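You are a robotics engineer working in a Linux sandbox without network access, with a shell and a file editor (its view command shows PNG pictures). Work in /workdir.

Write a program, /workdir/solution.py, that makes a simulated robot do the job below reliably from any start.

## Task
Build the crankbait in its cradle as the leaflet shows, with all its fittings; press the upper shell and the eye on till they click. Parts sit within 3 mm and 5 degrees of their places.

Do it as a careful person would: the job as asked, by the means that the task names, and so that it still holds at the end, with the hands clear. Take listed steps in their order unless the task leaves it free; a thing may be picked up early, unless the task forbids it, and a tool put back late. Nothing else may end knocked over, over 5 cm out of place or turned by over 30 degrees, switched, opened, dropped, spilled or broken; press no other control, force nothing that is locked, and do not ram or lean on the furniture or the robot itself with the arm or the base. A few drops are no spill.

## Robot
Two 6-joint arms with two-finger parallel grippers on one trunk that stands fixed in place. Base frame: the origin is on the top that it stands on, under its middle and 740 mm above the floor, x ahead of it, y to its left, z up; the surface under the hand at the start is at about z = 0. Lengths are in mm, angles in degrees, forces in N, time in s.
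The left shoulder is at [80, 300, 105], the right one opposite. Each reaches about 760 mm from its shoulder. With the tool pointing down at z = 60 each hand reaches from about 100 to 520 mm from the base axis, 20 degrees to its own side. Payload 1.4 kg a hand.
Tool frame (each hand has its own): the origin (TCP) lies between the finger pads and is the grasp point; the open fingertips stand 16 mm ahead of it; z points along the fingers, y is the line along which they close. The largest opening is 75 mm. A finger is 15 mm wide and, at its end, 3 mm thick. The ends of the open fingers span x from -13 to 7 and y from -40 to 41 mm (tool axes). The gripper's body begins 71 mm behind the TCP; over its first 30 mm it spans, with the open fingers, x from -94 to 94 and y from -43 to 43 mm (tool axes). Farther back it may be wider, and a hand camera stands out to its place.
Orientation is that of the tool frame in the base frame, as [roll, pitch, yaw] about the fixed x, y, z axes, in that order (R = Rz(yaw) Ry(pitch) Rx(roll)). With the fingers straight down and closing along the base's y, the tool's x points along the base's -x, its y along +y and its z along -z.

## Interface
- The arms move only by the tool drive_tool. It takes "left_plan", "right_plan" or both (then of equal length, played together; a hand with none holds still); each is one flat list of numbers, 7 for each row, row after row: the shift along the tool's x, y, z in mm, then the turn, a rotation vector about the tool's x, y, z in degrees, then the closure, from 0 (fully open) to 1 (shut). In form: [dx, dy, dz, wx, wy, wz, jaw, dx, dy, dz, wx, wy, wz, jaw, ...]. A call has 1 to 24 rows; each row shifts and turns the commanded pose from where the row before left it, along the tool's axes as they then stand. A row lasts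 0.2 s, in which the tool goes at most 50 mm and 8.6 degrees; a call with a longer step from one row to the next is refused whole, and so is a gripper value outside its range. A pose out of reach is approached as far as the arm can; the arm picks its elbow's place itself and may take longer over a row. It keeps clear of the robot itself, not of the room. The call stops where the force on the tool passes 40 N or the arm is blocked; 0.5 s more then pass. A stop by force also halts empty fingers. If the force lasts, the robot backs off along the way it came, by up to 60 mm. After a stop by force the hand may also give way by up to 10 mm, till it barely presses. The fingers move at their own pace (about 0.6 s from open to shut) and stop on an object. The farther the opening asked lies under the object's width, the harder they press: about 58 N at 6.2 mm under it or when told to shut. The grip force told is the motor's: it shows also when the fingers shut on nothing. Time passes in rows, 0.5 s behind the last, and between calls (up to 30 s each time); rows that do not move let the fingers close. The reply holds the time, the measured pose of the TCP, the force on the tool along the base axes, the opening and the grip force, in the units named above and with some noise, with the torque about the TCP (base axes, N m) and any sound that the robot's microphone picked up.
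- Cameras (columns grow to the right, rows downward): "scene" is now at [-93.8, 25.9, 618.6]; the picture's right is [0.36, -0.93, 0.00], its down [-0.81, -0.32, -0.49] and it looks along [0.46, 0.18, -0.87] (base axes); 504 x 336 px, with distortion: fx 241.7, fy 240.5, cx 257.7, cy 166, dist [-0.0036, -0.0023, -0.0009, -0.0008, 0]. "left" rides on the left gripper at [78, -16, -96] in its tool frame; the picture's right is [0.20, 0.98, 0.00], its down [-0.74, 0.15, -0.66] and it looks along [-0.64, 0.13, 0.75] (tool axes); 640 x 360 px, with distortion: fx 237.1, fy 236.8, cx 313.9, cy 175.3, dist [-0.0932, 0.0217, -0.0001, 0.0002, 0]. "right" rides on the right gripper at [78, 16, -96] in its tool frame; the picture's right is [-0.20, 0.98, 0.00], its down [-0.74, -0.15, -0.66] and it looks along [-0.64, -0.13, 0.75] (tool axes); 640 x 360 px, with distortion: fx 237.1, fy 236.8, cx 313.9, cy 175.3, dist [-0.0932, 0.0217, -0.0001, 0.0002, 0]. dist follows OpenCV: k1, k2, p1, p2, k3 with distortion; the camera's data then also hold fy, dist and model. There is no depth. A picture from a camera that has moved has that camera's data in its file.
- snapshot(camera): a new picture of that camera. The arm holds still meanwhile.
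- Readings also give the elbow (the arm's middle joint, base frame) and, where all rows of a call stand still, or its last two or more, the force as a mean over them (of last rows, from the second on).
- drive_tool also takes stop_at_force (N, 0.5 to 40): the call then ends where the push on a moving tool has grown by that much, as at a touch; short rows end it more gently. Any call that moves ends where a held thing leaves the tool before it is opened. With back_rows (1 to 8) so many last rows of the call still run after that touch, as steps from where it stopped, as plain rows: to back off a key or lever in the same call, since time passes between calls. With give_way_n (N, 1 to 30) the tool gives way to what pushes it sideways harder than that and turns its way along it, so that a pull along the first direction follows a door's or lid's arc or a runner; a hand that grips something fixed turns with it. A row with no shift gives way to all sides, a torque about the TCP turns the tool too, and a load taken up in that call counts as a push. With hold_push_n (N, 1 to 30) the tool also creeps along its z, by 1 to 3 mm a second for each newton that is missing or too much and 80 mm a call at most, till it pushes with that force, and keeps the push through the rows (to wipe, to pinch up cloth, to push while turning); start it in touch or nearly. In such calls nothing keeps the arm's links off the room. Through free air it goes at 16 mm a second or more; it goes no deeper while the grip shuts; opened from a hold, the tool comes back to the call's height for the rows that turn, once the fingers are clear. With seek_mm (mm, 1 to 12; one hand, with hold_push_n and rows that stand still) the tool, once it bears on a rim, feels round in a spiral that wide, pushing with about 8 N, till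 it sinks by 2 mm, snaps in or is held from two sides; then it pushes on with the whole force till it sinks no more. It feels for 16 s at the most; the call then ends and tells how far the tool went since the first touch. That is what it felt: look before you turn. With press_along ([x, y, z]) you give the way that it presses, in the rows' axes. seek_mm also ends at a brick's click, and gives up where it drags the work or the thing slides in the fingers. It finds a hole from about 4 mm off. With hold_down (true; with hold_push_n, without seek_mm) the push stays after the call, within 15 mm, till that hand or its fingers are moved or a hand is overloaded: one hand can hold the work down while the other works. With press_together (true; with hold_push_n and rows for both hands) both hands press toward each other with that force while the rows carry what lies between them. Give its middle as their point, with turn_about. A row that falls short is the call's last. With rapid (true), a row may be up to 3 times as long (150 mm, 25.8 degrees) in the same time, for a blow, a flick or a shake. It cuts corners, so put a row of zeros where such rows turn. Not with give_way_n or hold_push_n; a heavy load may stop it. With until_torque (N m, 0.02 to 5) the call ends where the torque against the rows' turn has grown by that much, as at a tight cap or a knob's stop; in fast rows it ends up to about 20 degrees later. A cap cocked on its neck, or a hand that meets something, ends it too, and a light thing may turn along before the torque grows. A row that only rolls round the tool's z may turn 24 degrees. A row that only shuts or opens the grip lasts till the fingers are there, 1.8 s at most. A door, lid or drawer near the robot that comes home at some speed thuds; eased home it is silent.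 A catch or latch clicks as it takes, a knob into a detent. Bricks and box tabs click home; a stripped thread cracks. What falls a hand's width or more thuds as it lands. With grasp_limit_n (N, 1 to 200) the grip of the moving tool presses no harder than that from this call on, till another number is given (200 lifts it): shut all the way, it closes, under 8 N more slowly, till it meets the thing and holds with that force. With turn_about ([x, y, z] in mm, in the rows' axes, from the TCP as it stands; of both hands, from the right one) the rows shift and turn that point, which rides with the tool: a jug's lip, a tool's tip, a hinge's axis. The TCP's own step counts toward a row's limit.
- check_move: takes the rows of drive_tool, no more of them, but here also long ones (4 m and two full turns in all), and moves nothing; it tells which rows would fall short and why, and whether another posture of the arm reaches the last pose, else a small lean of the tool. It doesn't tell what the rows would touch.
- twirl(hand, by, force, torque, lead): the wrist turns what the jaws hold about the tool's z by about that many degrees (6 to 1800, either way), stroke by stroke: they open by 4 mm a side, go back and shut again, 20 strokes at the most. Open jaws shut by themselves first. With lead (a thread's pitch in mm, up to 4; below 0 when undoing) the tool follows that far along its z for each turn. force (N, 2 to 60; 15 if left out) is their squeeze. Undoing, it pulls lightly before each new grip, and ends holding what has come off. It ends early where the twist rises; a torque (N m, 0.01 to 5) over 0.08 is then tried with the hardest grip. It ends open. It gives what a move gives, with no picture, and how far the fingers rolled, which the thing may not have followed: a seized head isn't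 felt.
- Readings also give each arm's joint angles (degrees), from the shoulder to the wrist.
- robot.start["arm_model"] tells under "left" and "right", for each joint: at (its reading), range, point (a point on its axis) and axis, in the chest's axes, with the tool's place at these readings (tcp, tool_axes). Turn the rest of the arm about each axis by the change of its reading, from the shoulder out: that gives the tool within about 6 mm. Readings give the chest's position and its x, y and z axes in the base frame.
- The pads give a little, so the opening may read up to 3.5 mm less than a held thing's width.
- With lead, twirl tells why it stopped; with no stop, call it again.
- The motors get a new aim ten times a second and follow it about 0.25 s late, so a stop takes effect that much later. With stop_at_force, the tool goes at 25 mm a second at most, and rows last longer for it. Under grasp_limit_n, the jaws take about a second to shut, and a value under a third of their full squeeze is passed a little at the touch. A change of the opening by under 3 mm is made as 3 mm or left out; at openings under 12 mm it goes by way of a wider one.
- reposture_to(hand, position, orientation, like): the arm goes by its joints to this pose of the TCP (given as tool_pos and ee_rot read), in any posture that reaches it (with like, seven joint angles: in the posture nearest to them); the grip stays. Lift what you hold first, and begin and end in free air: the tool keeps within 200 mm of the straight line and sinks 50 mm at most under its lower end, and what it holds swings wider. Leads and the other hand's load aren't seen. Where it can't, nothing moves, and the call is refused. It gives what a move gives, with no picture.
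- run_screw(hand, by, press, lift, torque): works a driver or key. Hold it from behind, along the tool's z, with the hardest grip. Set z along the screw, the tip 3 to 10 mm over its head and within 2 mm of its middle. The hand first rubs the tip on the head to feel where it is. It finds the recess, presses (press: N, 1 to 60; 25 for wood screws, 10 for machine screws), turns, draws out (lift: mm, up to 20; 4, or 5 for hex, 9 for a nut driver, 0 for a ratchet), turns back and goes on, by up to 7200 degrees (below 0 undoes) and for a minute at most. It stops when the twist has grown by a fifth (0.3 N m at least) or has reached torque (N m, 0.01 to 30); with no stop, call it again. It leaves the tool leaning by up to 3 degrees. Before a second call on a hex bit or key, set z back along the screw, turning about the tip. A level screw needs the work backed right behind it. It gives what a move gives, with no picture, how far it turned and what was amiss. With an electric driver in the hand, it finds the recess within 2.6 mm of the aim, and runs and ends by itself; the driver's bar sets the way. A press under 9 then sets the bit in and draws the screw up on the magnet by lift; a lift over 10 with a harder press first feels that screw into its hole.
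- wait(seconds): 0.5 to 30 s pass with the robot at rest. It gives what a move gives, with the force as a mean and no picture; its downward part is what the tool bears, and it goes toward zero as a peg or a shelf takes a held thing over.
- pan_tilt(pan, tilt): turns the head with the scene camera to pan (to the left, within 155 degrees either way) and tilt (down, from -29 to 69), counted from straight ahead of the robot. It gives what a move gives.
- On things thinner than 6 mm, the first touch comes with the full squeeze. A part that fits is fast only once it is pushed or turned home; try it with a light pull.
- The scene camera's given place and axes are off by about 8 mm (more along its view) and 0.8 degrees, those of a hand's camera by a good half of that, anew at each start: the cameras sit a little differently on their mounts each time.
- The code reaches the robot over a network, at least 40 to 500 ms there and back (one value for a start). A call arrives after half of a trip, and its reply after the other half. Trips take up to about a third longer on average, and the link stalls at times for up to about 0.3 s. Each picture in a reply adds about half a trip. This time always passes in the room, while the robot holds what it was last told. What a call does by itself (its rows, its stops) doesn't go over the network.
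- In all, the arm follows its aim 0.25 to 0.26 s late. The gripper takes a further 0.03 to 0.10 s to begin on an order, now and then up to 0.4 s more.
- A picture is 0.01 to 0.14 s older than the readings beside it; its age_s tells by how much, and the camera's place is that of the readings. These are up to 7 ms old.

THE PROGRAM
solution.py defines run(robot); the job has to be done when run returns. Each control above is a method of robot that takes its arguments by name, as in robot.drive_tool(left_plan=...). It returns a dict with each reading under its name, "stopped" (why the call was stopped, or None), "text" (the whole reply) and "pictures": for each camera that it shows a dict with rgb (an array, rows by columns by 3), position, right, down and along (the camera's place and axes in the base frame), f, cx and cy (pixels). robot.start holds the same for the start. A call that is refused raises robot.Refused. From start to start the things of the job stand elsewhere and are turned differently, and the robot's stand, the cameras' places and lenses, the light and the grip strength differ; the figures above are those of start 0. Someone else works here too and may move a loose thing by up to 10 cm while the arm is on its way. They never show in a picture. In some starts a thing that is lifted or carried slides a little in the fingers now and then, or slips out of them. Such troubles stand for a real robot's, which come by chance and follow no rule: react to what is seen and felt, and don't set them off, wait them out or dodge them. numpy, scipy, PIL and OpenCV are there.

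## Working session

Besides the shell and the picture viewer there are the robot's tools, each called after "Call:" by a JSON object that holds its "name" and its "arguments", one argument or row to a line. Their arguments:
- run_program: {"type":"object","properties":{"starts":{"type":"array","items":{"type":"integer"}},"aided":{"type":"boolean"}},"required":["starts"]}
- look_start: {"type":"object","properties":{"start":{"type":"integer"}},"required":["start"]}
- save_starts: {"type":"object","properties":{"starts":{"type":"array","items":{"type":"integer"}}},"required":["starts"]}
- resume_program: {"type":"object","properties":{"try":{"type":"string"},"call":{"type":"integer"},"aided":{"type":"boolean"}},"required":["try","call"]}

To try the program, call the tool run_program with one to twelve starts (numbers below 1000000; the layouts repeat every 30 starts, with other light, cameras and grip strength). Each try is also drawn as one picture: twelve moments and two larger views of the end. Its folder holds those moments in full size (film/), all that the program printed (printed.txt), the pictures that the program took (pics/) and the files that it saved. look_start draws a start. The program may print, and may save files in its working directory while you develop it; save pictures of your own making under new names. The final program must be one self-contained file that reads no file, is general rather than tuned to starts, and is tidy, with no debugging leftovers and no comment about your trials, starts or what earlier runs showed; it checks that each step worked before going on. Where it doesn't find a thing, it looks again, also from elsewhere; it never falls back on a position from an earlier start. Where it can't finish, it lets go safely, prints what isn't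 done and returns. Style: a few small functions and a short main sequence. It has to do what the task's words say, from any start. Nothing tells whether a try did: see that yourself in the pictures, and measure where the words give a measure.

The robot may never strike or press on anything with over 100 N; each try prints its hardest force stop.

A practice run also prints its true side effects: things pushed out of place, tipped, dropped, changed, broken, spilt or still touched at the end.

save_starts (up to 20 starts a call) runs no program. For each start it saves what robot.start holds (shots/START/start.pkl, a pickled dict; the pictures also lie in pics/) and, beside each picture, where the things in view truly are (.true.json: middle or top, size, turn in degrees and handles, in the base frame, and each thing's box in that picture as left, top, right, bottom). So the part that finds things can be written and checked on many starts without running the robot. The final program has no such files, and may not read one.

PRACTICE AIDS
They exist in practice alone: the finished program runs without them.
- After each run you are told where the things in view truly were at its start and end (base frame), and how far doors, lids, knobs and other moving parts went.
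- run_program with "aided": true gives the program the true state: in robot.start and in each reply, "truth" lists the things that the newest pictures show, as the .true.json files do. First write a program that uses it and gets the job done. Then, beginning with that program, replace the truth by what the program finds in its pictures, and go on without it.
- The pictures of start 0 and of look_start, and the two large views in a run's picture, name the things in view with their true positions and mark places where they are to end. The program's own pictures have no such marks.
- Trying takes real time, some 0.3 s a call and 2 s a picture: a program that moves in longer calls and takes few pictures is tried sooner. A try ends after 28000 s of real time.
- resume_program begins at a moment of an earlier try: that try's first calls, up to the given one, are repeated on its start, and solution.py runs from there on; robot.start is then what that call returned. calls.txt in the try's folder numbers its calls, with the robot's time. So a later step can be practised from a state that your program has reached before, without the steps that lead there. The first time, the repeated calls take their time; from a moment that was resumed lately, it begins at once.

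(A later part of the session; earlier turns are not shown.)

View /workdir/v/scenes0.png

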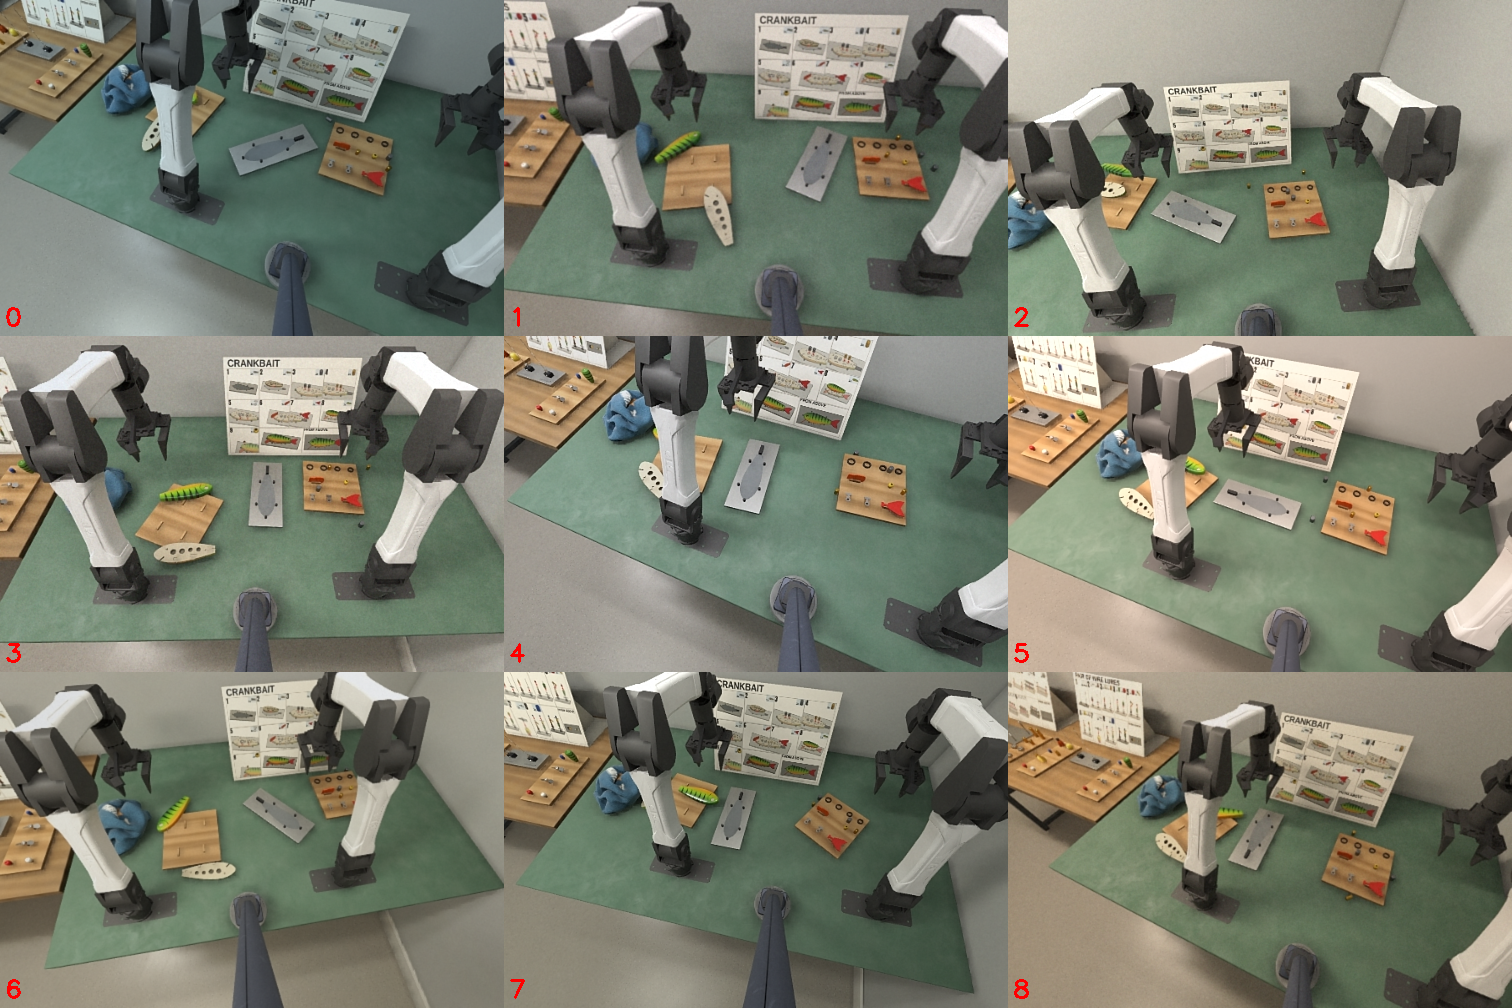

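```bash
cd /workdir; cat > tab.py <<'E'
import json,glob,os
short={'lure cradle':'CR','lower lure shell':'LO','upper lure shell':'UP','ballast weight':'W','rattle capsule':'R','lure fittings board':'FB','lure shell board':'SB','leaflet':'LF'}
for s in range(9,30):
    p=f'shots/{s}/pics/000_scene.true.json'
    if not os.path.exists(p): continue
    T=json.load(open(p))['things']
    out=[]
    for t in sorted(T,key=lambda t:t['name']):
        if t['name'] in short:
            c=t['centre']; out.append('%s(%d,%d,%d y%d t%d)'%(short[t['name']],*c,t['yaw'],t['tilt']))
        elif t['name'] not in ('hook hanger','diving lip','tail fin','lure eye','blue t-shirt'): out.append(t['name'])
    print(s,' '.join(out))
E
python3 tab.py
```

```text
9 W(475,-212,10 y-122 t0) W(470,-274,10 y-154 t0) LF(606,44,133 y-90 t0) LO(236,297,10 y113 t0) CR(290,66,11 y-57 t0) FB(307,-206,11 y-73 t0) SB(377,345,9 y-87 t0) R(398,-287,10 y119 t0) R(336,-194,22 y28 t0) UP(427,348,25 y-88 t0)
10 W(199,-28,10 y83 t0) W(191,15,10 y-106 t0) LF(576,220,133 y-90 t0) LO(126,475,17 y72 t11) CR(329,202,11 y-169 t0) FB(306,-40,11 y-90 t0) SB(250,478,9 y-86 t0) R(426,-112,10 y-13 t0) R(396,-28,22 y63 t0) UP(347,449,19 y100 t0)
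11 W(333,-12,10 y-179 t0) W(228,-67,7 y79 t90) LF(621,170,133 y-92 t0) LO(270,478,15 y101 t14) CR(336,149,11 y0 t0) FB(339,-112,11 y-99 t0) SB(399,461,9 y-91 t0) R(378,-71,22 y156 t0) R(483,-97,10 y-139 t0) UP(508,490,17 y107 t16)
12 W(407,-159,7 y-176 t90) W(483,15,10 y-146 t0) LF(621,186,133 y-90 t0) LO(309,461,22 y-157 t10) CR(287,136,11 y3 t0) FB(383,-53,11 y-82 t0) SB(408,455,9 y-89 t0) R(481,-86,22 y-135 t0) UP(516,482,18 y166 t9)
13 W(469,-120,10 y115 t0) W(479,-45,10 y100 t0) LF(614,199,133 y-88 t0) LO(161,548,10 y-108 t0) CR(292,168,11 y-52 t0) FB(321,-89,11 y-103 t0) SB(263,450,9 y-111 t0) R(391,-66,22 y133 t0) R(214,-15,5 y78 t90) UP(381,461,18 y113 t11)
14 W(182,-24,7 y-104 t90) W(340,-155,22 y-90 t0) LF(573,168,133 y-89 t0) LO(221,475,20 y9 t8) CR(310,149,11 y-23 t0) FB(301,-88,11 y-95 t0) SB(331,431,9 y-108 t0) R(191,34,5 y-146 t90) UP(345,394,23 y67 t9)
15 W(472,-118,10 y177 t0) W(428,-85,22 y168 t0) LF(625,147,133 y-92 t0) LO(154,411,16 y-97 t19) CR(382,142,11 y131 t0) FB(313,-129,11 y-107 t0) SB(274,452,9 y-95 t0) R(386,-74,22 y-63 t0) R(357,-135,22 y-48 t0) UP(348,495,23 y64 t4)
16 W(400,-201,22 y103 t0) W(365,-155,22 y-26 t0) LF(605,81,133 y-88 t0) LO(218,463,18 y171 t6) CR(322,125,11 y-83 t0) FB(356,-140,11 y-90 t0) SB(345,420,9 y-99 t0) R(235,-134,10 y-58 t0) R(478,-243,10 y106 t0) UP(463,452,17 y34 t9)
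17 W(479,-434,22 y165 t0) W(419,-428,22 y-172 t0) LF(617,-136,133 y-92 t0) LO(194,42,19 y42 t8) CR(359,-131,11 y6 t0) FB(380,-441,11 y-92 t0) SB(300,135,9 y-79 t0) R(455,-290,10 y-98 t0) striped lure body UP(394,127,19 y112 t0)
18 W(354,-76,22 y177 t0) W(472,-64,10 y-113 t0) LF(606,167,133 y-90 t0) CR(322,169,11 y107 t0) FB(323,-80,11 y-89 t0) SB(329,437,9 y-98 t0) R(470,-30,10 y-140 t0) R(277,-181,10 y128 t0) UP(366,510,19 y159 t0)
19 W(435,-235,10 y7 t0) W(421,-188,22 y7 t0) LF(629,60,133 y-91 t0) LO(265,388,17 y118 t15) CR(401,131,11 y59 t0) FB(363,-136,11 y-91 t0) SB(384,390,9 y-79 t0) R(234,-43,10 y179 t0) R(325,-34,10 y-114 t0) UP(490,431,16 y117 t15)
21 W(352,-189,10 y147 t0) W(361,18,7 y-20 t90) LF(587,164,133 y-81 t0) LO(187,409,17 y-97 t11) CR(315,169,11 y-1 t0) FB(280,-76,11 y-112 t0) SB(304,455,9 y-71 t0) R(279,-1,22 y113 t0) R(390,-92,10 y76 t0) UP(371,402,22 y100 t9)
22 W(427,-41,10 y-84 t0) W(372,-89,22 y92 t0) LF(577,270,133 y-90 t0) LO(279,396,22 y-36 t0) CR(334,160,11 y9 t0) FB(291,-53,11 y-86 t0) SB(342,483,9 y-76 t0) R(323,-133,22 y47 t0) R(182,-63,10 y76 t0) UP(281,558,19 y-140 t0)
23 W(473,-130,10 y-70 t0) W(481,-46,10 y-52 t0) LF(624,192,133 y-92 t0) LO(233,475,28 y-58 t0) CR(332,78,11 y1 t0) FB(330,-102,11 y-95 t0) SB(292,452,9 y-74 t0) R(231,-14,10 y93 t0) R(456,-192,10 y96 t0) UP(344,491,25 y-88 t5)
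24 W(143,-61,10 y37 t0) W(304,-88,22 y-166 t0) LF(527,71,133 y-89 t0) LO(177,282,10 y-83 t0) CR(322,142,11 y95 t0) FB(256,-90,11 y-90 t0) SB(273,420,9 y-72 t0) R(295,-27,22 y55 t0) R(376,-33,10 y9 t0) UP(276,470,22 y105 t7)
25 W(369,-163,22 y30 t0) W(472,-15,10 y129 t0) LF(604,122,133 y-91 t0) LO(232,493,17 y152 t7) CR(353,109,11 y-178 t0) FB(356,-90,11 y-90 t0) SB(374,472,9 y-77 t0) R(231,-69,10 y177 t0) R(419,10,10 y125 t0) UP(469,519,19 y-160 t9)
26 W(272,-45,22 y3 t0) W(180,-77,10 y-29 t0) LF(580,179,133 y-91 t0) LO(257,358,24 y174 t10) CR(276,199,11 y-13 t0) FB(288,-84,11 y-99 t0) SB(331,415,9 y-77 t0) R(272,-163,22 y-11 t0) R(345,-84,22 y111 t0) UP(409,391,24 y-74 t11)
27 W(383,-14,22 y-144 t0) W(468,-61,10 y-18 t0) LF(625,103,133 y-90 t0) LO(231,353,20 y-9 t8) CR(307,112,11 y-22 t0) FB(337,-89,11 y-90 t0) SB(346,421,9 y-93 t0) R(322,-193,10 y-55 t0) R(369,-50,22 y-26 t0) UP(480,466,16 y-17 t6)
28 W(427,-181,7 y-96 t90) W(265,-104,22 y-170 t0) LF(626,170,133 y-90 t0) LO(294,426,23 y148 t10) CR(303,110,11 y155 t0) FB(297,-134,11 y-74 t0) SB(391,423,9 y-107 t0) R(256,-66,22 y166 t0) R(485,-84,10 y130 t0) UP(490,484,19 y170 t0)
29 W(390,6,10 y-88 t0) W(483,-95,10 y17 t0) LF(617,172,133 y-88 t0) LO(324,482,28 y73 t0) CR(317,188,11 y123 t0) FB(357,-98,11 y-91 t0) SB(383,443,9 y-87 t0) R(236,-31,10 y-59 t0) R(348,-107,22 y-139 t0) UP(506,496,13 y-90 t14)
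```

View /workdir/v/scenes1.png

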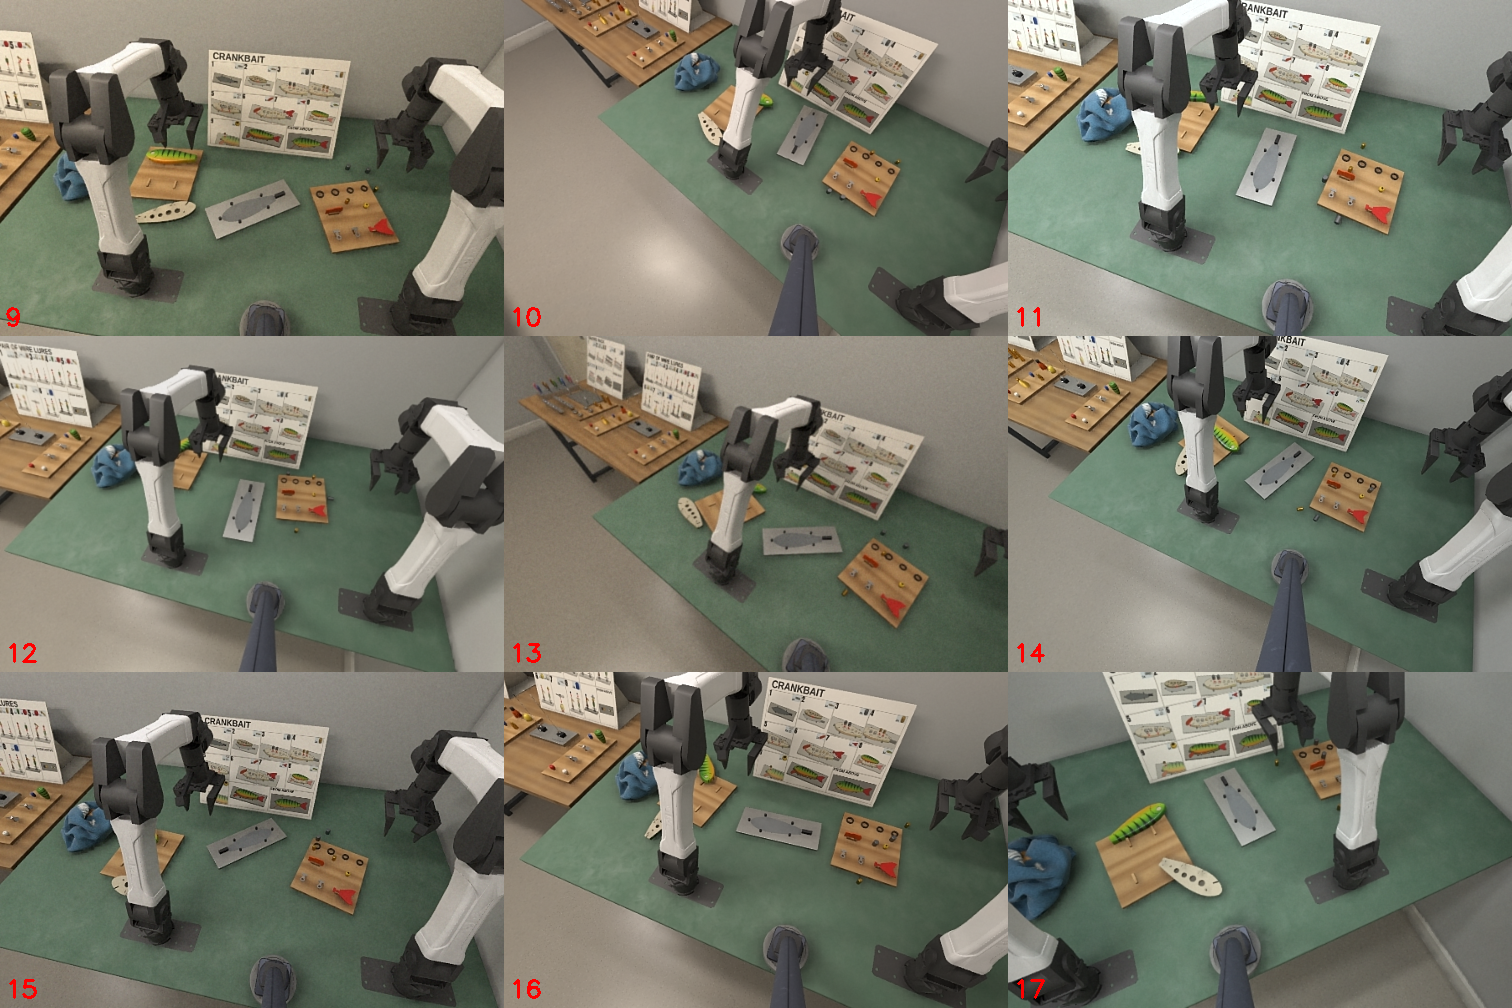

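View /workdir/v/scenes2.png

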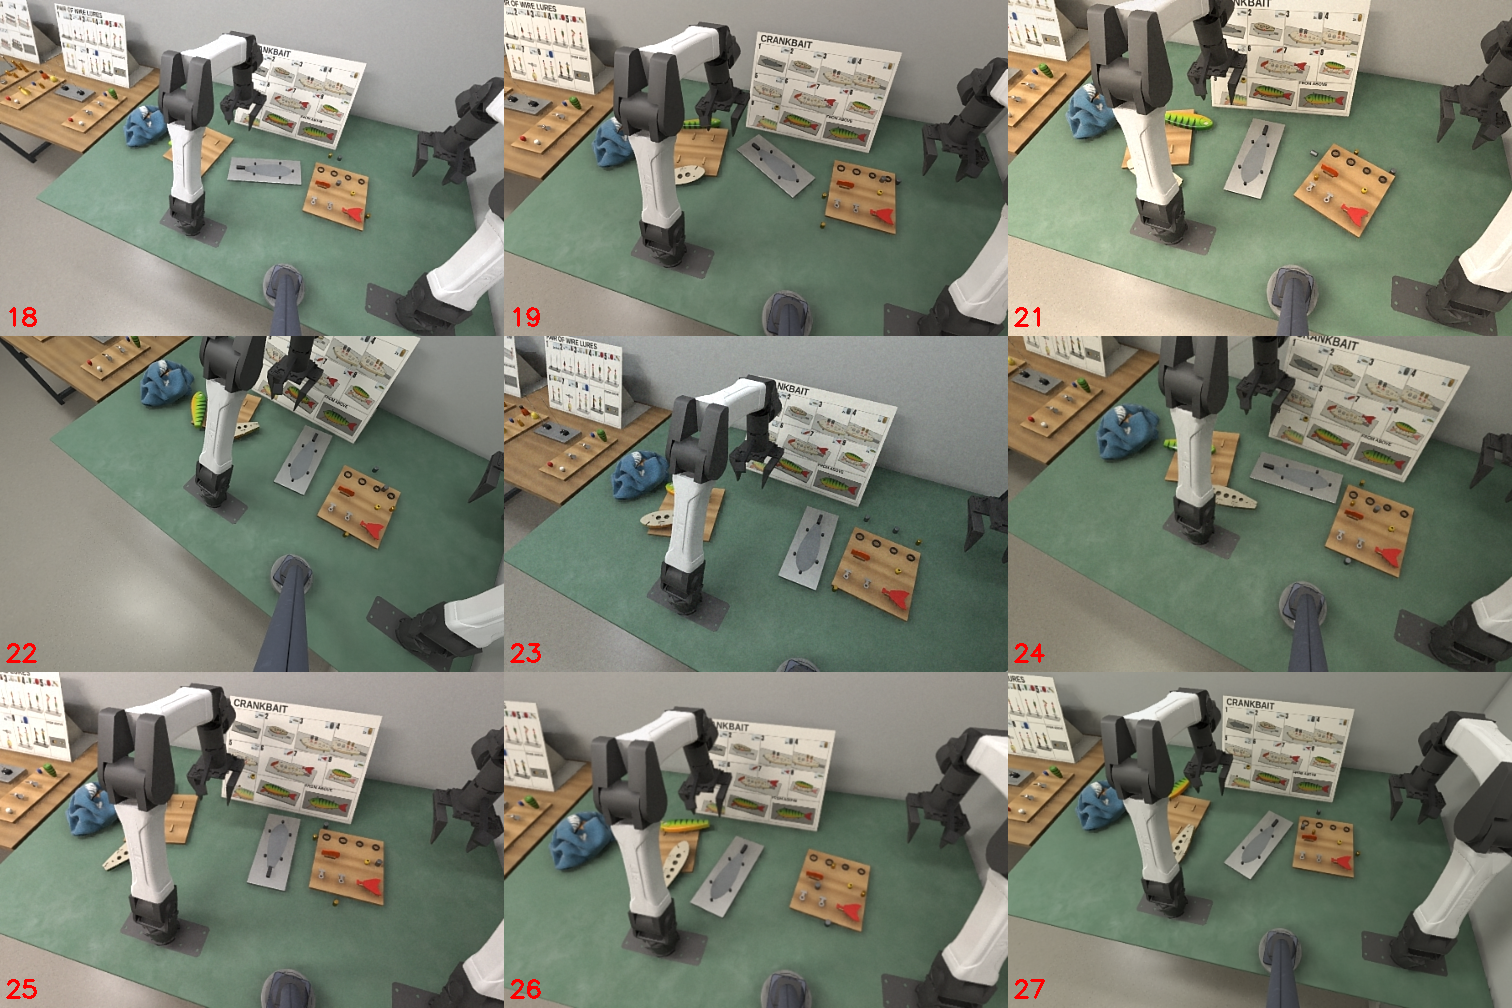

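```bash
cd /workdir; cat > base0.py <<'E'
import numpy as np, cv2, pickle, time, os
from scipy.spatial.transform import Rotation as Rot

def rpy(a): return Rot.from_euler('xyz', a, degrees=True).as_matrix()
def down(yaw=0, pitch=0, roll=0):
    return Rot.from_euler('z', yaw, degrees=True).as_matrix() @ Rot.from_euler('y', -pitch, degrees=True).as_matrix() @ Rot.from_euler('x', roll, degrees=True).as_matrix() @ np.diag([-1., 1, -1])
LOG=[]
class Arm:
    def __init__(s, robot, side):
        s.robot, s.side = robot, side
        s.read(robot.start); s.cp, s.cR = s.p.copy(), s.R.copy(); s.jaw = 0.
    def read(s, r):
        s.r = r; s.p = np.array(r[s.side+'_tool_pos']); s.R = rpy(r[s.side+'_ee_rot'])
    def go(s, p, R, jaw=None, step=40, **kw):
        if jaw is not None: s.jaw = jaw
        p = np.array(p, float); rv = Rot.from_matrix(s.cR.T @ R).as_rotvec()
        n = int(max(1, np.ceil(np.linalg.norm(p - s.cp)/step), np.ceil(np.degrees(np.linalg.norm(rv))/8)))
        rows = []; Rk = s.cR
        for k in range(n):
            rows.append([*(Rk.T @ (p - s.cp)/n), *np.degrees(rv/n), s.jaw]); Rk = Rk @ Rot.from_rotvec(rv/n).as_matrix()
        for k in range(0, n, 24):
            r = s.robot.drive_tool(**{s.side+'_plan': [float(x) for row in rows[k:k+24] for x in row]}, **kw)
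        s.cp, s.cR = p, R; s.read(r)
        print(s.side, 'go', p.round(1), 'err', (s.p - p).round(1), np.degrees(Rot.from_matrix(s.R @ R.T).as_rotvec()).round(1), r['stopped'], 'pics', list(r['pictures']), 't', r['clock'])
        return r
    def snap(s, tag=''):
        r = s.robot.snapshot(camera=s.side); s.read(r)
        LOG.append((tag, s.side, r)); return r
def dump():
    pickle.dump(LOG, open('log.pkl', 'wb'))
E
cat base0.py > solution.py; cat >> solution.py <<'E'
def run(robot):
    print(os.getcwd(), os.listdir('.'), [a for a in dir(robot) if not a.startswith('_')])
    L, Rr = Arm(robot,'left'), Arm(robot,'right')
    T = {t['name']: t for t in robot.start['truth']}
    r = L.go([380,290,200], down()); print(r['text']); print(r.keys())
    ly = T['leaflet']['centre'][1]
    for z in (220,130):
        for dy in (120, 0, -120):
            L.go([450 if z<200 else 490, ly+dy, z], down(0,20)); L.snap('leaf')
    c = np.array(T['lure cradle']['centre'])
    L.go([c[0]+30,c[1],200], down())
    L.go([c[0]+60,c[1],110], down(0,-15)); L.snap('cradle')
    L.go([c[0]+20,c[1],70], down(0,0)); L.snap('cradle')
    L.go([c[0]+20,c[1],200], down(0,0))
    for n in ('upper lure shell','lower lure shell'):
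        c = np.array(T[n]['centre'])
        L.go([c[0]+30,c[1],150], down())
        L.go([c[0]+60,c[1],100], down(0,-20)); r=L.snap(n)
        L.go([c[0]+10,c[1],70], down(0,0)); L.snap(n)
    print(r['text'])
    L.go([300,300,200], down())
    c = np.array(T['lure fittings board']['centre'])
    Rr.go([380,-290,200], down())
    Rr.go([c[0]+60,c[1],130], down(0,-15)); Rr.snap('fb')
    for dx,dy in ((-50,50),(-50,-50),(20,50),(20,-50)):
        Rr.go([c[0]+dx,c[1]+dy,65], down(0,0)); Rr.snap('fb')
    dump()
E
```

```text
(no output)
```

Call:
{"name": "run_program", "arguments": {
  "starts": [9],
  "aided": true
}}

```text
start 9: the program crashed; ended at 4 s after 3 calls; force stops 0; side effects: none; picture: runs/004_start9/film.png
truly, at the start (base frame, mm): lure cradle middle [290.0, 66.0, 11.0], turned -57.0 degrees; lower lure shell middle [236.0, 297.0, 10.0], turned 113.0 degrees; ballast weight middle [475.0, -212.0, 10.0], turned -122.0 degrees; rattle capsule middle [398.0, -287.0, 10.0], turned 119.0 degrees; hook hanger middle [228.0, -161.0, 23.0], turned -73.0 degrees; ballast weight middle [470.0, -274.0, 10.0], turned -154.0 degrees; rattle capsule middle [336.0, -194.0, 22.0], turned 28.0 degrees; hook hanger middle [243.0, -208.0, 23.0], turned -73.0 degrees; diving lip middle [298.0, -155.0, 26.0], turned -73.0 degrees; tail fin middle [264.0, -272.0, 23.0], turned -73.0 degrees; upper lure shell middle [427.0, 348.0, 25.0], turned -88.0 degrees; lure eye middle [330.0, -246.0, 22.0], turned -73.0 degrees; lure shell board middle [377.0, 345.0, 9.0], turned -87.0 degrees; lure fittings board middle [307.0, -206.0, 11.0], turned -73.0 degrees; blue t-shirt middle [354.0, 587.0, 30.0], its own corners (two of the hem, then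 the upper outer ends) [[388.0, 700.0, 3.0], [296.0, 592.0, 2.0], [311.0, 578.0, 14.0], [429.0, 626.0, 1.0]], the middle of its top edge [325.0, 524.0, 5.0], 19% lying open; leaflet middle [606.0, 44.0, 133.0], turned -90.0 degrees
truly, at the end (base frame, mm): lure cradle middle [290.0, 66.0, 11.0], turned -57.0 degrees; lower lure shell middle [236.0, 297.0, 10.0], turned 113.0 degrees; ballast weight middle [475.0, -212.0, 10.0], turned -122.0 degrees; rattle capsule middle [398.0, -287.0, 10.0], turned 119.0 degrees; hook hanger middle [228.0, -161.0, 23.0], turned -73.0 degrees; ballast weight middle [470.0, -274.0, 10.0], turned -154.0 degrees; rattle capsule middle [336.0, -194.0, 22.0], turned 28.0 degrees; hook hanger middle [243.0, -208.0, 23.0], turned -73.0 degrees; diving lip middle [298.0, -155.0, 26.0], turned -73.0 degrees; tail fin middle [264.0, -272.0, 23.0], turned -73.0 degrees; upper lure shell middle [427.0, 348.0, 25.0], turned -88.0 degrees; lure eye middle [330.0, -246.0, 22.0], turned -73.0 degrees; lure fittings board middle [307.0, -206.0, 11.0], turned -73.0 degrees; leaflet middle [606.0, 44.0, 133.0], turned -90.0 degrees; lure shell board middle [377.0, 345.0, 9.0], turned -87.0 degrees
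/workdir/runs/004_start9 ['.link', 'solution.py', 'printed.txt', 'pics'] ['Refused', 'start']
left go [380. 290. 200.] err [  8.8   3.4 -51.9] [-0.7  1.3 -0.1] None pics [] t 1.1
clock: 1.1
left_tool_pos: [388.8, 293.4, 148.1]
left_ee_rot: [-179.3, -1.3, 179.9]
left_contact_force: [1.1, 0.2, -1.0]
left_moment: [-0.01, -0.04, 0.0]
left_opening: 74.9
left_grasp_force: 0.0
left_joint angles: [0.7, 24.5, 0.0, 69.7, 87.1, 89.3, 0.6]
left_elbow: [190.0, 297.9, 344.9]
left hand out of reach, approached as far as the arm can: row 2 (row 2: joint 4 at its end (1 is at the shoulder); short by 17.0 mm and 0.0 degrees)
right_tool_pos: [395.9, -294.1, 124.2]
right_ee_rot: [179.3, -1.7, 179.8]
right_contact_force: [0.6, -0.5, 0.1]
right_moment: [-0.01, 0.02, -0.01]
right_opening: 74.9
right_grasp_force: 0.0
right_joint angles: [0.5, 25.9, 0.0, 73.2, 82.6, 89.2, 0.7]
right_elbow: [195.0, -299.0, 342.1]
left joints allow a turn about the tool's z of: [120.0, -120.0]
chest position: [0.0, 0.0, 105.0]
chest axes: [[1.0, 0.0, 0.0], [0.0, 1.0, 0.0], [0.0, 0.0, 1.0]]
head pan, tilt: [7.7, 50.4]
dict_keys(['stopped', 'text', 'clock', 'left_tool_pos', 'left_ee_rot', 'left_contact_force', 'left_moment', 'left_opening', 'left_grasp_force', 'left_joint angles', 'left_elbow', 'left hand out of reach, approached as far as the arm can', 'right_tool_pos', 'right_ee_rot', 'right_contact_force', 'right_moment', 'right_opening', 'right_grasp_force', 'right_joint angles', 'right_elbow', "left joints allow a turn about the tool's z of", 'chest position', 'chest axes', 'head pan, tilt', 'truth', 'pictures'])
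left go [490. 164. 220.] err [  5.9   3.9 -42. ] [-0.6  0.4 -0.3] None pics [] t 2.9
Traceback (most recent call last):
  File "solution.py", line 39, in run
    L.go([450 if z<200 else 490, ly+dy, z], down(0,20)); L.snap('leaf')
                                                         ~~~~~~^^^^^^^^
  File "solution.py", line 27, in snap
    r = s.robot.snapshot(camera=s.side); s.read(r)
                                         ~~~~~~^^^
  File "solution.py", line 13, in read
    s.r = r; s.p = np.array(r[s.side+'_tool_pos']); s.R = rpy(r[s.side+'_ee_rot'])
                            ~^^^^^^^^^^^^^^^^^^^^
KeyError: 'left_tool_pos'
```

```bash
cd /workdir; ls runs/004_start9 runs/004_start9/pics; cat runs/004_start9/calls.txt | cut -c1-200; cat > kin.py <<'E'
import numpy as np, pickle
from scipy.spatial.transform import Rotation as Rot
from base0 import *
class Kin:
    def __init__(s, m, chest=(0,0,105)):
        k=[0,1,3,4,5,6]
        s.at=np.array(m['at'])[k]; s.rng=np.array(m['range'])[k]; s.pt=np.array(m['point'])[k]+chest; s.ax=np.array(m['axis'])[k]
        s.ax/=np.linalg.norm(s.ax,axis=1)[:,None]
        s.tcp=np.array(m['tcp'])+chest; u,_,vt=np.linalg.svd(np.array(m['tool_axes']).T); s.R0=u@vt
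    def fk(s,q):
        R=np.eye(3); t=np.zeros(3); A=[];P=[]
        for i in range(6):
            A.append(R@s.ax[i]); P.append(R@s.pt[i]+t)
            Ri=Rot.from_rotvec(s.ax[i]*np.radians(q[i]-s.at[i])).as_matrix()
            t=R@(s.pt[i]-Ri@s.pt[i])+t; R=R@Ri
        return R@s.tcp+t, R@s.R0, np.array(A), np.array(P)
    def ik(s,p,R,q0=None):
        q=np.array(s.at if q0 is None else q0,float)
        for it in range(60):
            pp,RR,A,P=s.fk(q)
            e=np.r_[p-pp,200*Rot.from_matrix(R@RR.T).as_rotvec()]
            if np.abs(e).max()<0.05: break
            J=np.vstack([np.cross(A,pp-P).T,200*A.T])
            d=np.degrees(np.linalg.solve(J.T@J+50*np.eye(6),J.T@e))
            q+=d*min(1,20/np.abs(d).max())
        return q, np.abs(e).max(), np.min(np.minimum(q-s.rng[:,0],s.rng[:,1]-q))
if __name__=='__main__':
    d=pickle.load(open('shots/0/start.pkl','rb'))
    K=Kin(d['arm_model']['left'])
    print(K.fk([0.7, 24.5, 69.7, 87.1, 89.3, 0.6])[:2])
    for pitch in (0,15,-15):
      print('pitch',pitch)
      for z in (10,60,100,140,180,220):
        print(z,[ (x,int(K.ik(np.array([x,300,z]),down(0,pitch))[2]) if K.ik(np.array([x,300,z]),down(0,pitch))[1]<1 else None) for x in range(150,700,50)])
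E
python3 kin.py
```

```text
runs/004_start9:
calls.txt
film
film.png
pics
printed.txt
solution.py

runs/004_start9/pics:
000_left.json
000_left.png
000_right.json
000_right.png
000_scene.json
000_scene.png
003_left.json
003_left.png
1 1.1 s drive_tool
2 2.9 s drive_tool
3 3.3 s snapshot
(array([388.72784083, 293.49194665, 147.91355145]), array([[-0.99973629,  0.00162237, -0.02290693],
       [ 0.00189721,  0.99992642, -0.01198152],
       [ 0.02288581, -0.01202182, -0.9996658 ]]))
pitch 0
10 [(150, 23), (200, 31), (250, 39), (300, 39), (350, 36), (400, 31), (450, 25), (500, 14), (550, None), (600, None), (650, None)]
60 [(150, 18), (200, 24), (250, 27), (300, 27), (350, 25), (400, 21), (450, 14), (500, 2), (550, None), (600, None), (650, None)]
100 [(150, 9), (200, 14), (250, 17), (300, 18), (350, 16), (400, 12), (450, 5), (500, None), (550, None), (600, None), (650, None)]
140 [(150, 0), (200, 5), (250, 8), (300, 9), (350, 7), (400, 3), (450, -5), (500, None), (550, None), (600, None), (650, None)]
180 [(150, -7), (200, -2), (250, 0), (300, 0), (350, -2), (400, -7), (450, None), (500, None), (550, None), (600, None), (650, None)]
220 [(150, -15), (200, -11), (250, -9), (300, -9), (350, -12), (400, -22), (450, None), (500, None), (550, None), (600, None), (650, None)]
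pitch 15
10 [(150, 16), (200, 21), (250, 29), (300, 38), (350, 49), (400, 51), (450, 47), (500, 41), (550, 32), (600, None), (650, None)]
60 [(150, 20), (200, 30), (250, 37), (300, 40), (350, 41), (400, 40), (450, 37), (500, 31), (550, 21), (600, None), (650, None)]
100 [(150, 12), (200, 21), (250, 27), (300, 31), (350, 32), (400, 31), (450, 28), (500, 22), (550, 8), (600, None), (650, None)]
140 [(150, 5), (200, 13), (250, 19), (300, 22), (350, 23), (400, 22), (450, 18), (500, 11), (550, None), (600, None), (650, None)]
180 [(150, -1), (200, 5), (250, 10), (300, 13), (350, 14), (400, 12), (450, 8), (500, -3), (550, None), (600, None), (650, None)]
220 [(150, -8), (200, -2), (250, 1), (300, 4), (350, 4), (400, 2), (450, -4), (500, None), (550, None), (600, None), (650, None)]
pitch -15
10 [(150, 29), (200, 29), (250, 28), (300, 24), (350, 19), (400, 11), (450, 0), (500, None), (550, None), (600, None), (650, None)]
60 [(150, 15), (200, 17), (250, 16), (300, 13), (350, 9), (400, 2), (450, -11), (500, None), (550, None), (600, None), (650, None)]
100 [(150, 5), (200, 7), (250, 7), (300, 5), (350, 0), (400, -6), (450, None), (500, None), (550, None), (600, None), (650, None)]
140 [(150, -3), (200, -1), (250, -1), (300, -3), (350, -8), (400, -17), (450, None), (500, None), (550, None), (600, None), (650, None)]
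180 [(150, -12), (200, -10), (250, -10), (300, -13), (350, -18), (400, -37), (450, None), (500, None), (550, None), (600, None), (650, None)]
220 [(150, -21), (200, -19), (250, -20), (300, -23), (350, -31), (400, None), (450, None), (500, None), (550, None), (600, None), (650, None)]
```

```bash
cd /workdir; sed -i 's/r = s.robot.snapshot(camera=s.side); s.read(r)/r = s.robot.snapshot(camera=s.side)/; s/LOG.append((tag, s.side, r))/LOG.append((tag, s.side, r, s.r))/' base0.py
cat base0.py > solution.py; cat >> solution.py <<'E'
def run(robot):
    L, Rr = Arm(robot,'left'), Arm(robot,'right')
    T = {t['name']: t for t in robot.start['truth']}
    r = L.go([380,290,200], down(0,25))
    ly = T['leaflet']['centre'][1]
    for z in (230,140):
        for dy in (130, 0, -130):
            L.go([490 if z<200 else 500, ly+dy, z], down(-15 if dy<100 else 0,40)); r=L.snap('leaf')
    print(r.keys(), r['text'])
    c = np.array(T['lure cradle']['centre'])
    L.go([c[0]+30,c[1],130], down(-30,0))
    L.go([c[0]+60,c[1]-30,80], down(-30,-10)); L.snap('cradle')
    L.go([c[0]+20,c[1],50], down(-30,0)); L.snap('cradle')
    L.go([c[0]+20,c[1],130], down(0,0))
    for n in ('upper lure shell','lower lure shell'):
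        c = np.array(T[n]['centre'])
        L.go([c[0],c[1],120], down())
        L.go([c[0]+20,c[1],80], down(0,0 if c[0]>400 else -20)); r=L.snap(n)
        L.go([c[0]+10,c[1],c[2]+35], down(0,0)); L.snap(n)
        L.go([c[0],c[1],120], down())
    L.go([300,300,130], down())
    c = np.array(T['lure fittings board']['centre'])
    Rr.go([c[0]+60,c[1],100], down(0,-10)); Rr.snap('fb')
    for dx,dy in ((-50,50),(-50,-50),(20,50),(20,-50)):
        Rr.go([c[0]+dx,c[1]+dy,65], down(0,0)); Rr.snap('fb')
    dump()
E
```

```text
(no output)
```

Call:
{"name": "run_program", "arguments": {
  "starts": [9],
  "aided": true
}}

```text
start 9: the program ran to its end; ended at 44 s after 42 calls; force stops 0; side effects: none; picture: runs/005_start9/film.png
truly, at the start (base frame, mm): lure cradle middle [290.0, 66.0, 11.0], turned -57.0 degrees; lower lure shell middle [236.0, 297.0, 10.0], turned 113.0 degrees; ballast weight middle [475.0, -212.0, 10.0], turned -122.0 degrees; rattle capsule middle [398.0, -287.0, 10.0], turned 119.0 degrees; hook hanger middle [228.0, -161.0, 23.0], turned -73.0 degrees; ballast weight middle [470.0, -274.0, 10.0], turned -154.0 degrees; rattle capsule middle [336.0, -194.0, 22.0], turned 28.0 degrees; hook hanger middle [243.0, -208.0, 23.0], turned -73.0 degrees; diving lip middle [298.0, -155.0, 26.0], turned -73.0 degrees; tail fin middle [264.0, -272.0, 23.0], turned -73.0 degrees; upper lure shell middle [427.0, 348.0, 25.0], turned -88.0 degrees; lure eye middle [330.0, -246.0, 22.0], turned -73.0 degrees; lure shell board middle [377.0, 345.0, 9.0], turned -87.0 degrees; lure fittings board middle [307.0, -206.0, 11.0], turned -73.0 degrees; blue t-shirt middle [354.0, 587.0, 30.0], its own corners (two of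 the hem, then the upper outer ends) [[388.0, 700.0, 3.0], [296.0, 592.0, 2.0], [311.0, 578.0, 14.0], [429.0, 626.0, 1.0]], the middle of its top edge [325.0, 524.0, 5.0], 19% lying open; leaflet middle [606.0, 44.0, 133.0], turned -90.0 degrees
truly, at the end (base frame, mm): lure cradle middle [290.0, 66.0, 11.0], turned -57.0 degrees; lower lure shell middle [236.0, 297.0, 10.0], turned 113.0 degrees; ballast weight middle [475.0, -212.0, 10.0], turned -122.0 degrees; rattle capsule middle [398.0, -287.0, 10.0], turned 119.0 degrees; hook hanger middle [228.0, -161.0, 23.0], turned -73.0 degrees; ballast weight middle [470.0, -274.0, 10.0], turned -154.0 degrees; rattle capsule middle [336.0, -194.0, 22.0], turned 28.0 degrees; hook hanger middle [243.0, -208.0, 23.0], turned -73.0 degrees; diving lip middle [298.0, -155.0, 26.0], turned -73.0 degrees; tail fin middle [264.0, -272.0, 23.0], turned -73.0 degrees; upper lure shell middle [427.0, 348.0, 25.0], turned -88.0 degrees; lure eye middle [330.0, -246.0, 22.0], turned -73.0 degrees; lure fittings board middle [307.0, -206.0, 11.0], turned -73.0 degrees; lure shell board middle [377.0, 345.0, 9.0], turned -87.0 degrees; blue t-shirt middle [354.0, 587.0, 30.0], its own corners (two of the hem, then the upper outer ends) [[388.0, 700.0, 3.0], [296.0, 592.0, 2.0], [311.0, 578.0, 14.0], [429.0, 626.0, 1.0]], the middle of its top edge [325.0, 524.0, 5.0], 19% lying open; leaflet middle [606.0, 44.0, 133.0], turned -90.0 degrees
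left go [380. 290. 200.] err [ 0.2 -0.5 -0.6] [-0.3  0.8 -0.3] None pics [] t 1.5
left go [500. 174. 230.] err [-4.2  2.4 -0.3] [ 0.   0.7 -0.5] None pics [] t 3.3
left go [500.  44. 230.] err [-0.1  2.1  3.2] [-0.5 -0.4  0.6] None pics [] t 5.3
left go [500. -86. 230.] err [-1.8 98.1  3. ] [-0.6 -0.2 -0.4] None pics [] t 6.9
left go [490. 174. 140.] err [-1.3 98.2 -4.4] [0.2 0.7 0.6] None pics [] t 9.6
left go [490.  44. 140.] err [-3.9 99.3 -0.3] [-0.2 -0.2 -0.2] None pics [] t 11.6
left go [490. -86. 140.] err [-2.3 98.9  2.2] [-0.5 -0.4 -0.3] None pics [] t 13.6
dict_keys(['stopped', 'text', 'taken', 'truth', 'pictures']) taken
left go [320.  66. 130.] err [ 1.7 96.3 -3.3] [ 0.4 -0.5  0.1] None pics [] t 16.0
left go [350.  36.  80.] err [ -1.6 100.2   0.6] [-0.  -0.8 -0.2] None pics [] t 17.1
left go [310.  66.  50.] err [-0.7 96.4 -2.2] [0.4 0.  0.2] None pics [] t 18.7
left go [310.  66. 130.] err [-2.1 98.6 -6.5] [ 0.6  0.4 -0.6] None pics [] t 20.7
left go [427. 348. 120.] err [-2.6 98.   2.7] [ 1.  -0.5  0.2] None pics [] t 23.1
left go [447. 348.  80.] err [ -4.1 102.6   7.5] [ 1.1 -0.6 -0.1] None pics [] t 24.3
left go [437. 348.  60.] err [ -3.7 100.4  -5.8] [ 0.4  1.2 -0. ] None pics [] t 25.7
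left go [427. 348. 120.] err [-2.3 98.2 -9.8] [0.4 1.4 0.1] None pics [] t 27.3
left go [236. 297. 120.] err [ 1.000e+00  1.002e+02 -1.000e-01] [0.8 0.2 0.3] None pics [] t 29.1
left go [256. 297.  80.] err [-2.  96.6 -0.7] [-0.4 -0.8  0. ] None pics [] t 30.4
left go [246. 297.  45.] err [-0.6 97.7  0.1] [0.6 0.7 0.3] None pics [] t 32.2
left go [236. 297. 120.] err [-3.5 97.1 -4.6] [0.5 1.  0.3] None pics [] t 33.8
left go [300. 300. 130.] err [ -3.4 100.6  -1.3] [ 1.  -0.2  0. ] None pics [] t 35.0
right go [ 367. -206.  100.] err [ 4.3 -1.6  3.7] [ 0.1 -1.8  0.7] None pics [] t 36.4
right go [ 257. -156.   65.] err [-0.2  0.5 -0.4] [0.4 1.  0.2] None pics [] t 38.4
right go [ 257. -256.   65.] err [-0.2  2.6 -0.9] [ 0.5  0.4 -0.4] None pics [] t 40.2
right go [ 327. -156.   65.] err [-1.4 -0.2  1.5] [ 0.8 -0.3  0.3] None pics [] t 42.1
right go [ 327. -256.   65.] err [-0.9  1.4 -1.9] [ 0.4  1.  -0.3] None pics [] t 43.9
```

```bash
cd /workdir; ls runs/005_start9/pics | grep png | tr '\n' ' '; cat > mont.py <<'E'
import cv2,numpy as np,sys
def mont(files,out,cols=2,scale=1.0,rot=False,crop=None):
    ims=[]
    for f in files:
        im=cv2.imread(f) if isinstance(f,str) else f
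        if crop: im=im[crop[1]:crop[3],crop[0]:crop[2]]
        if rot: im=im[::-1,::-1]
        im=cv2.resize(im,None,fx=scale,fy=scale,interpolation=cv2.INTER_CUBIC)
        if isinstance(f,str): cv2.putText(im,f.split('/')[-1][:-4],(3,14),0,0.45,(255,0,255),1)
        ims.append(im)
    h=max(i.shape[0] for i in ims); w=max(i.shape[1] for i in ims)
    ims=[cv2.copyMakeBorder(i,0,h-i.shape[0],0,w-i.shape[1],0) for i in ims]
    while len(ims)%cols: ims.append(np.zeros_like(ims[0]))
    cv2.imwrite(out,np.vstack([np.hstack(ims[i:i+cols]) for i in range(0,len(ims),cols)]))
E
python3 -c "
from mont import *
import glob
f=sorted(glob.glob('runs/005_start9/pics/*.png'))[3:]
mont(f[:6],'v/a.png',2,1.3,True); mont(f[6:12],'v/b.png',2,1.3,True); mont(f[12:],'v/c.png',2,1.3,True)
"
```

```text
000_left.png 000_right.png 000_scene.png 003_left.png 006_left.png 008_left.png 010_left.png 013_left.png 015_left.png 019_left.png 021_left.png 026_left.png 028_left.png 033_left.png 035_left.png 040_right.png 042_right.png 045_right.png 047_right.png 049_right.png 
```

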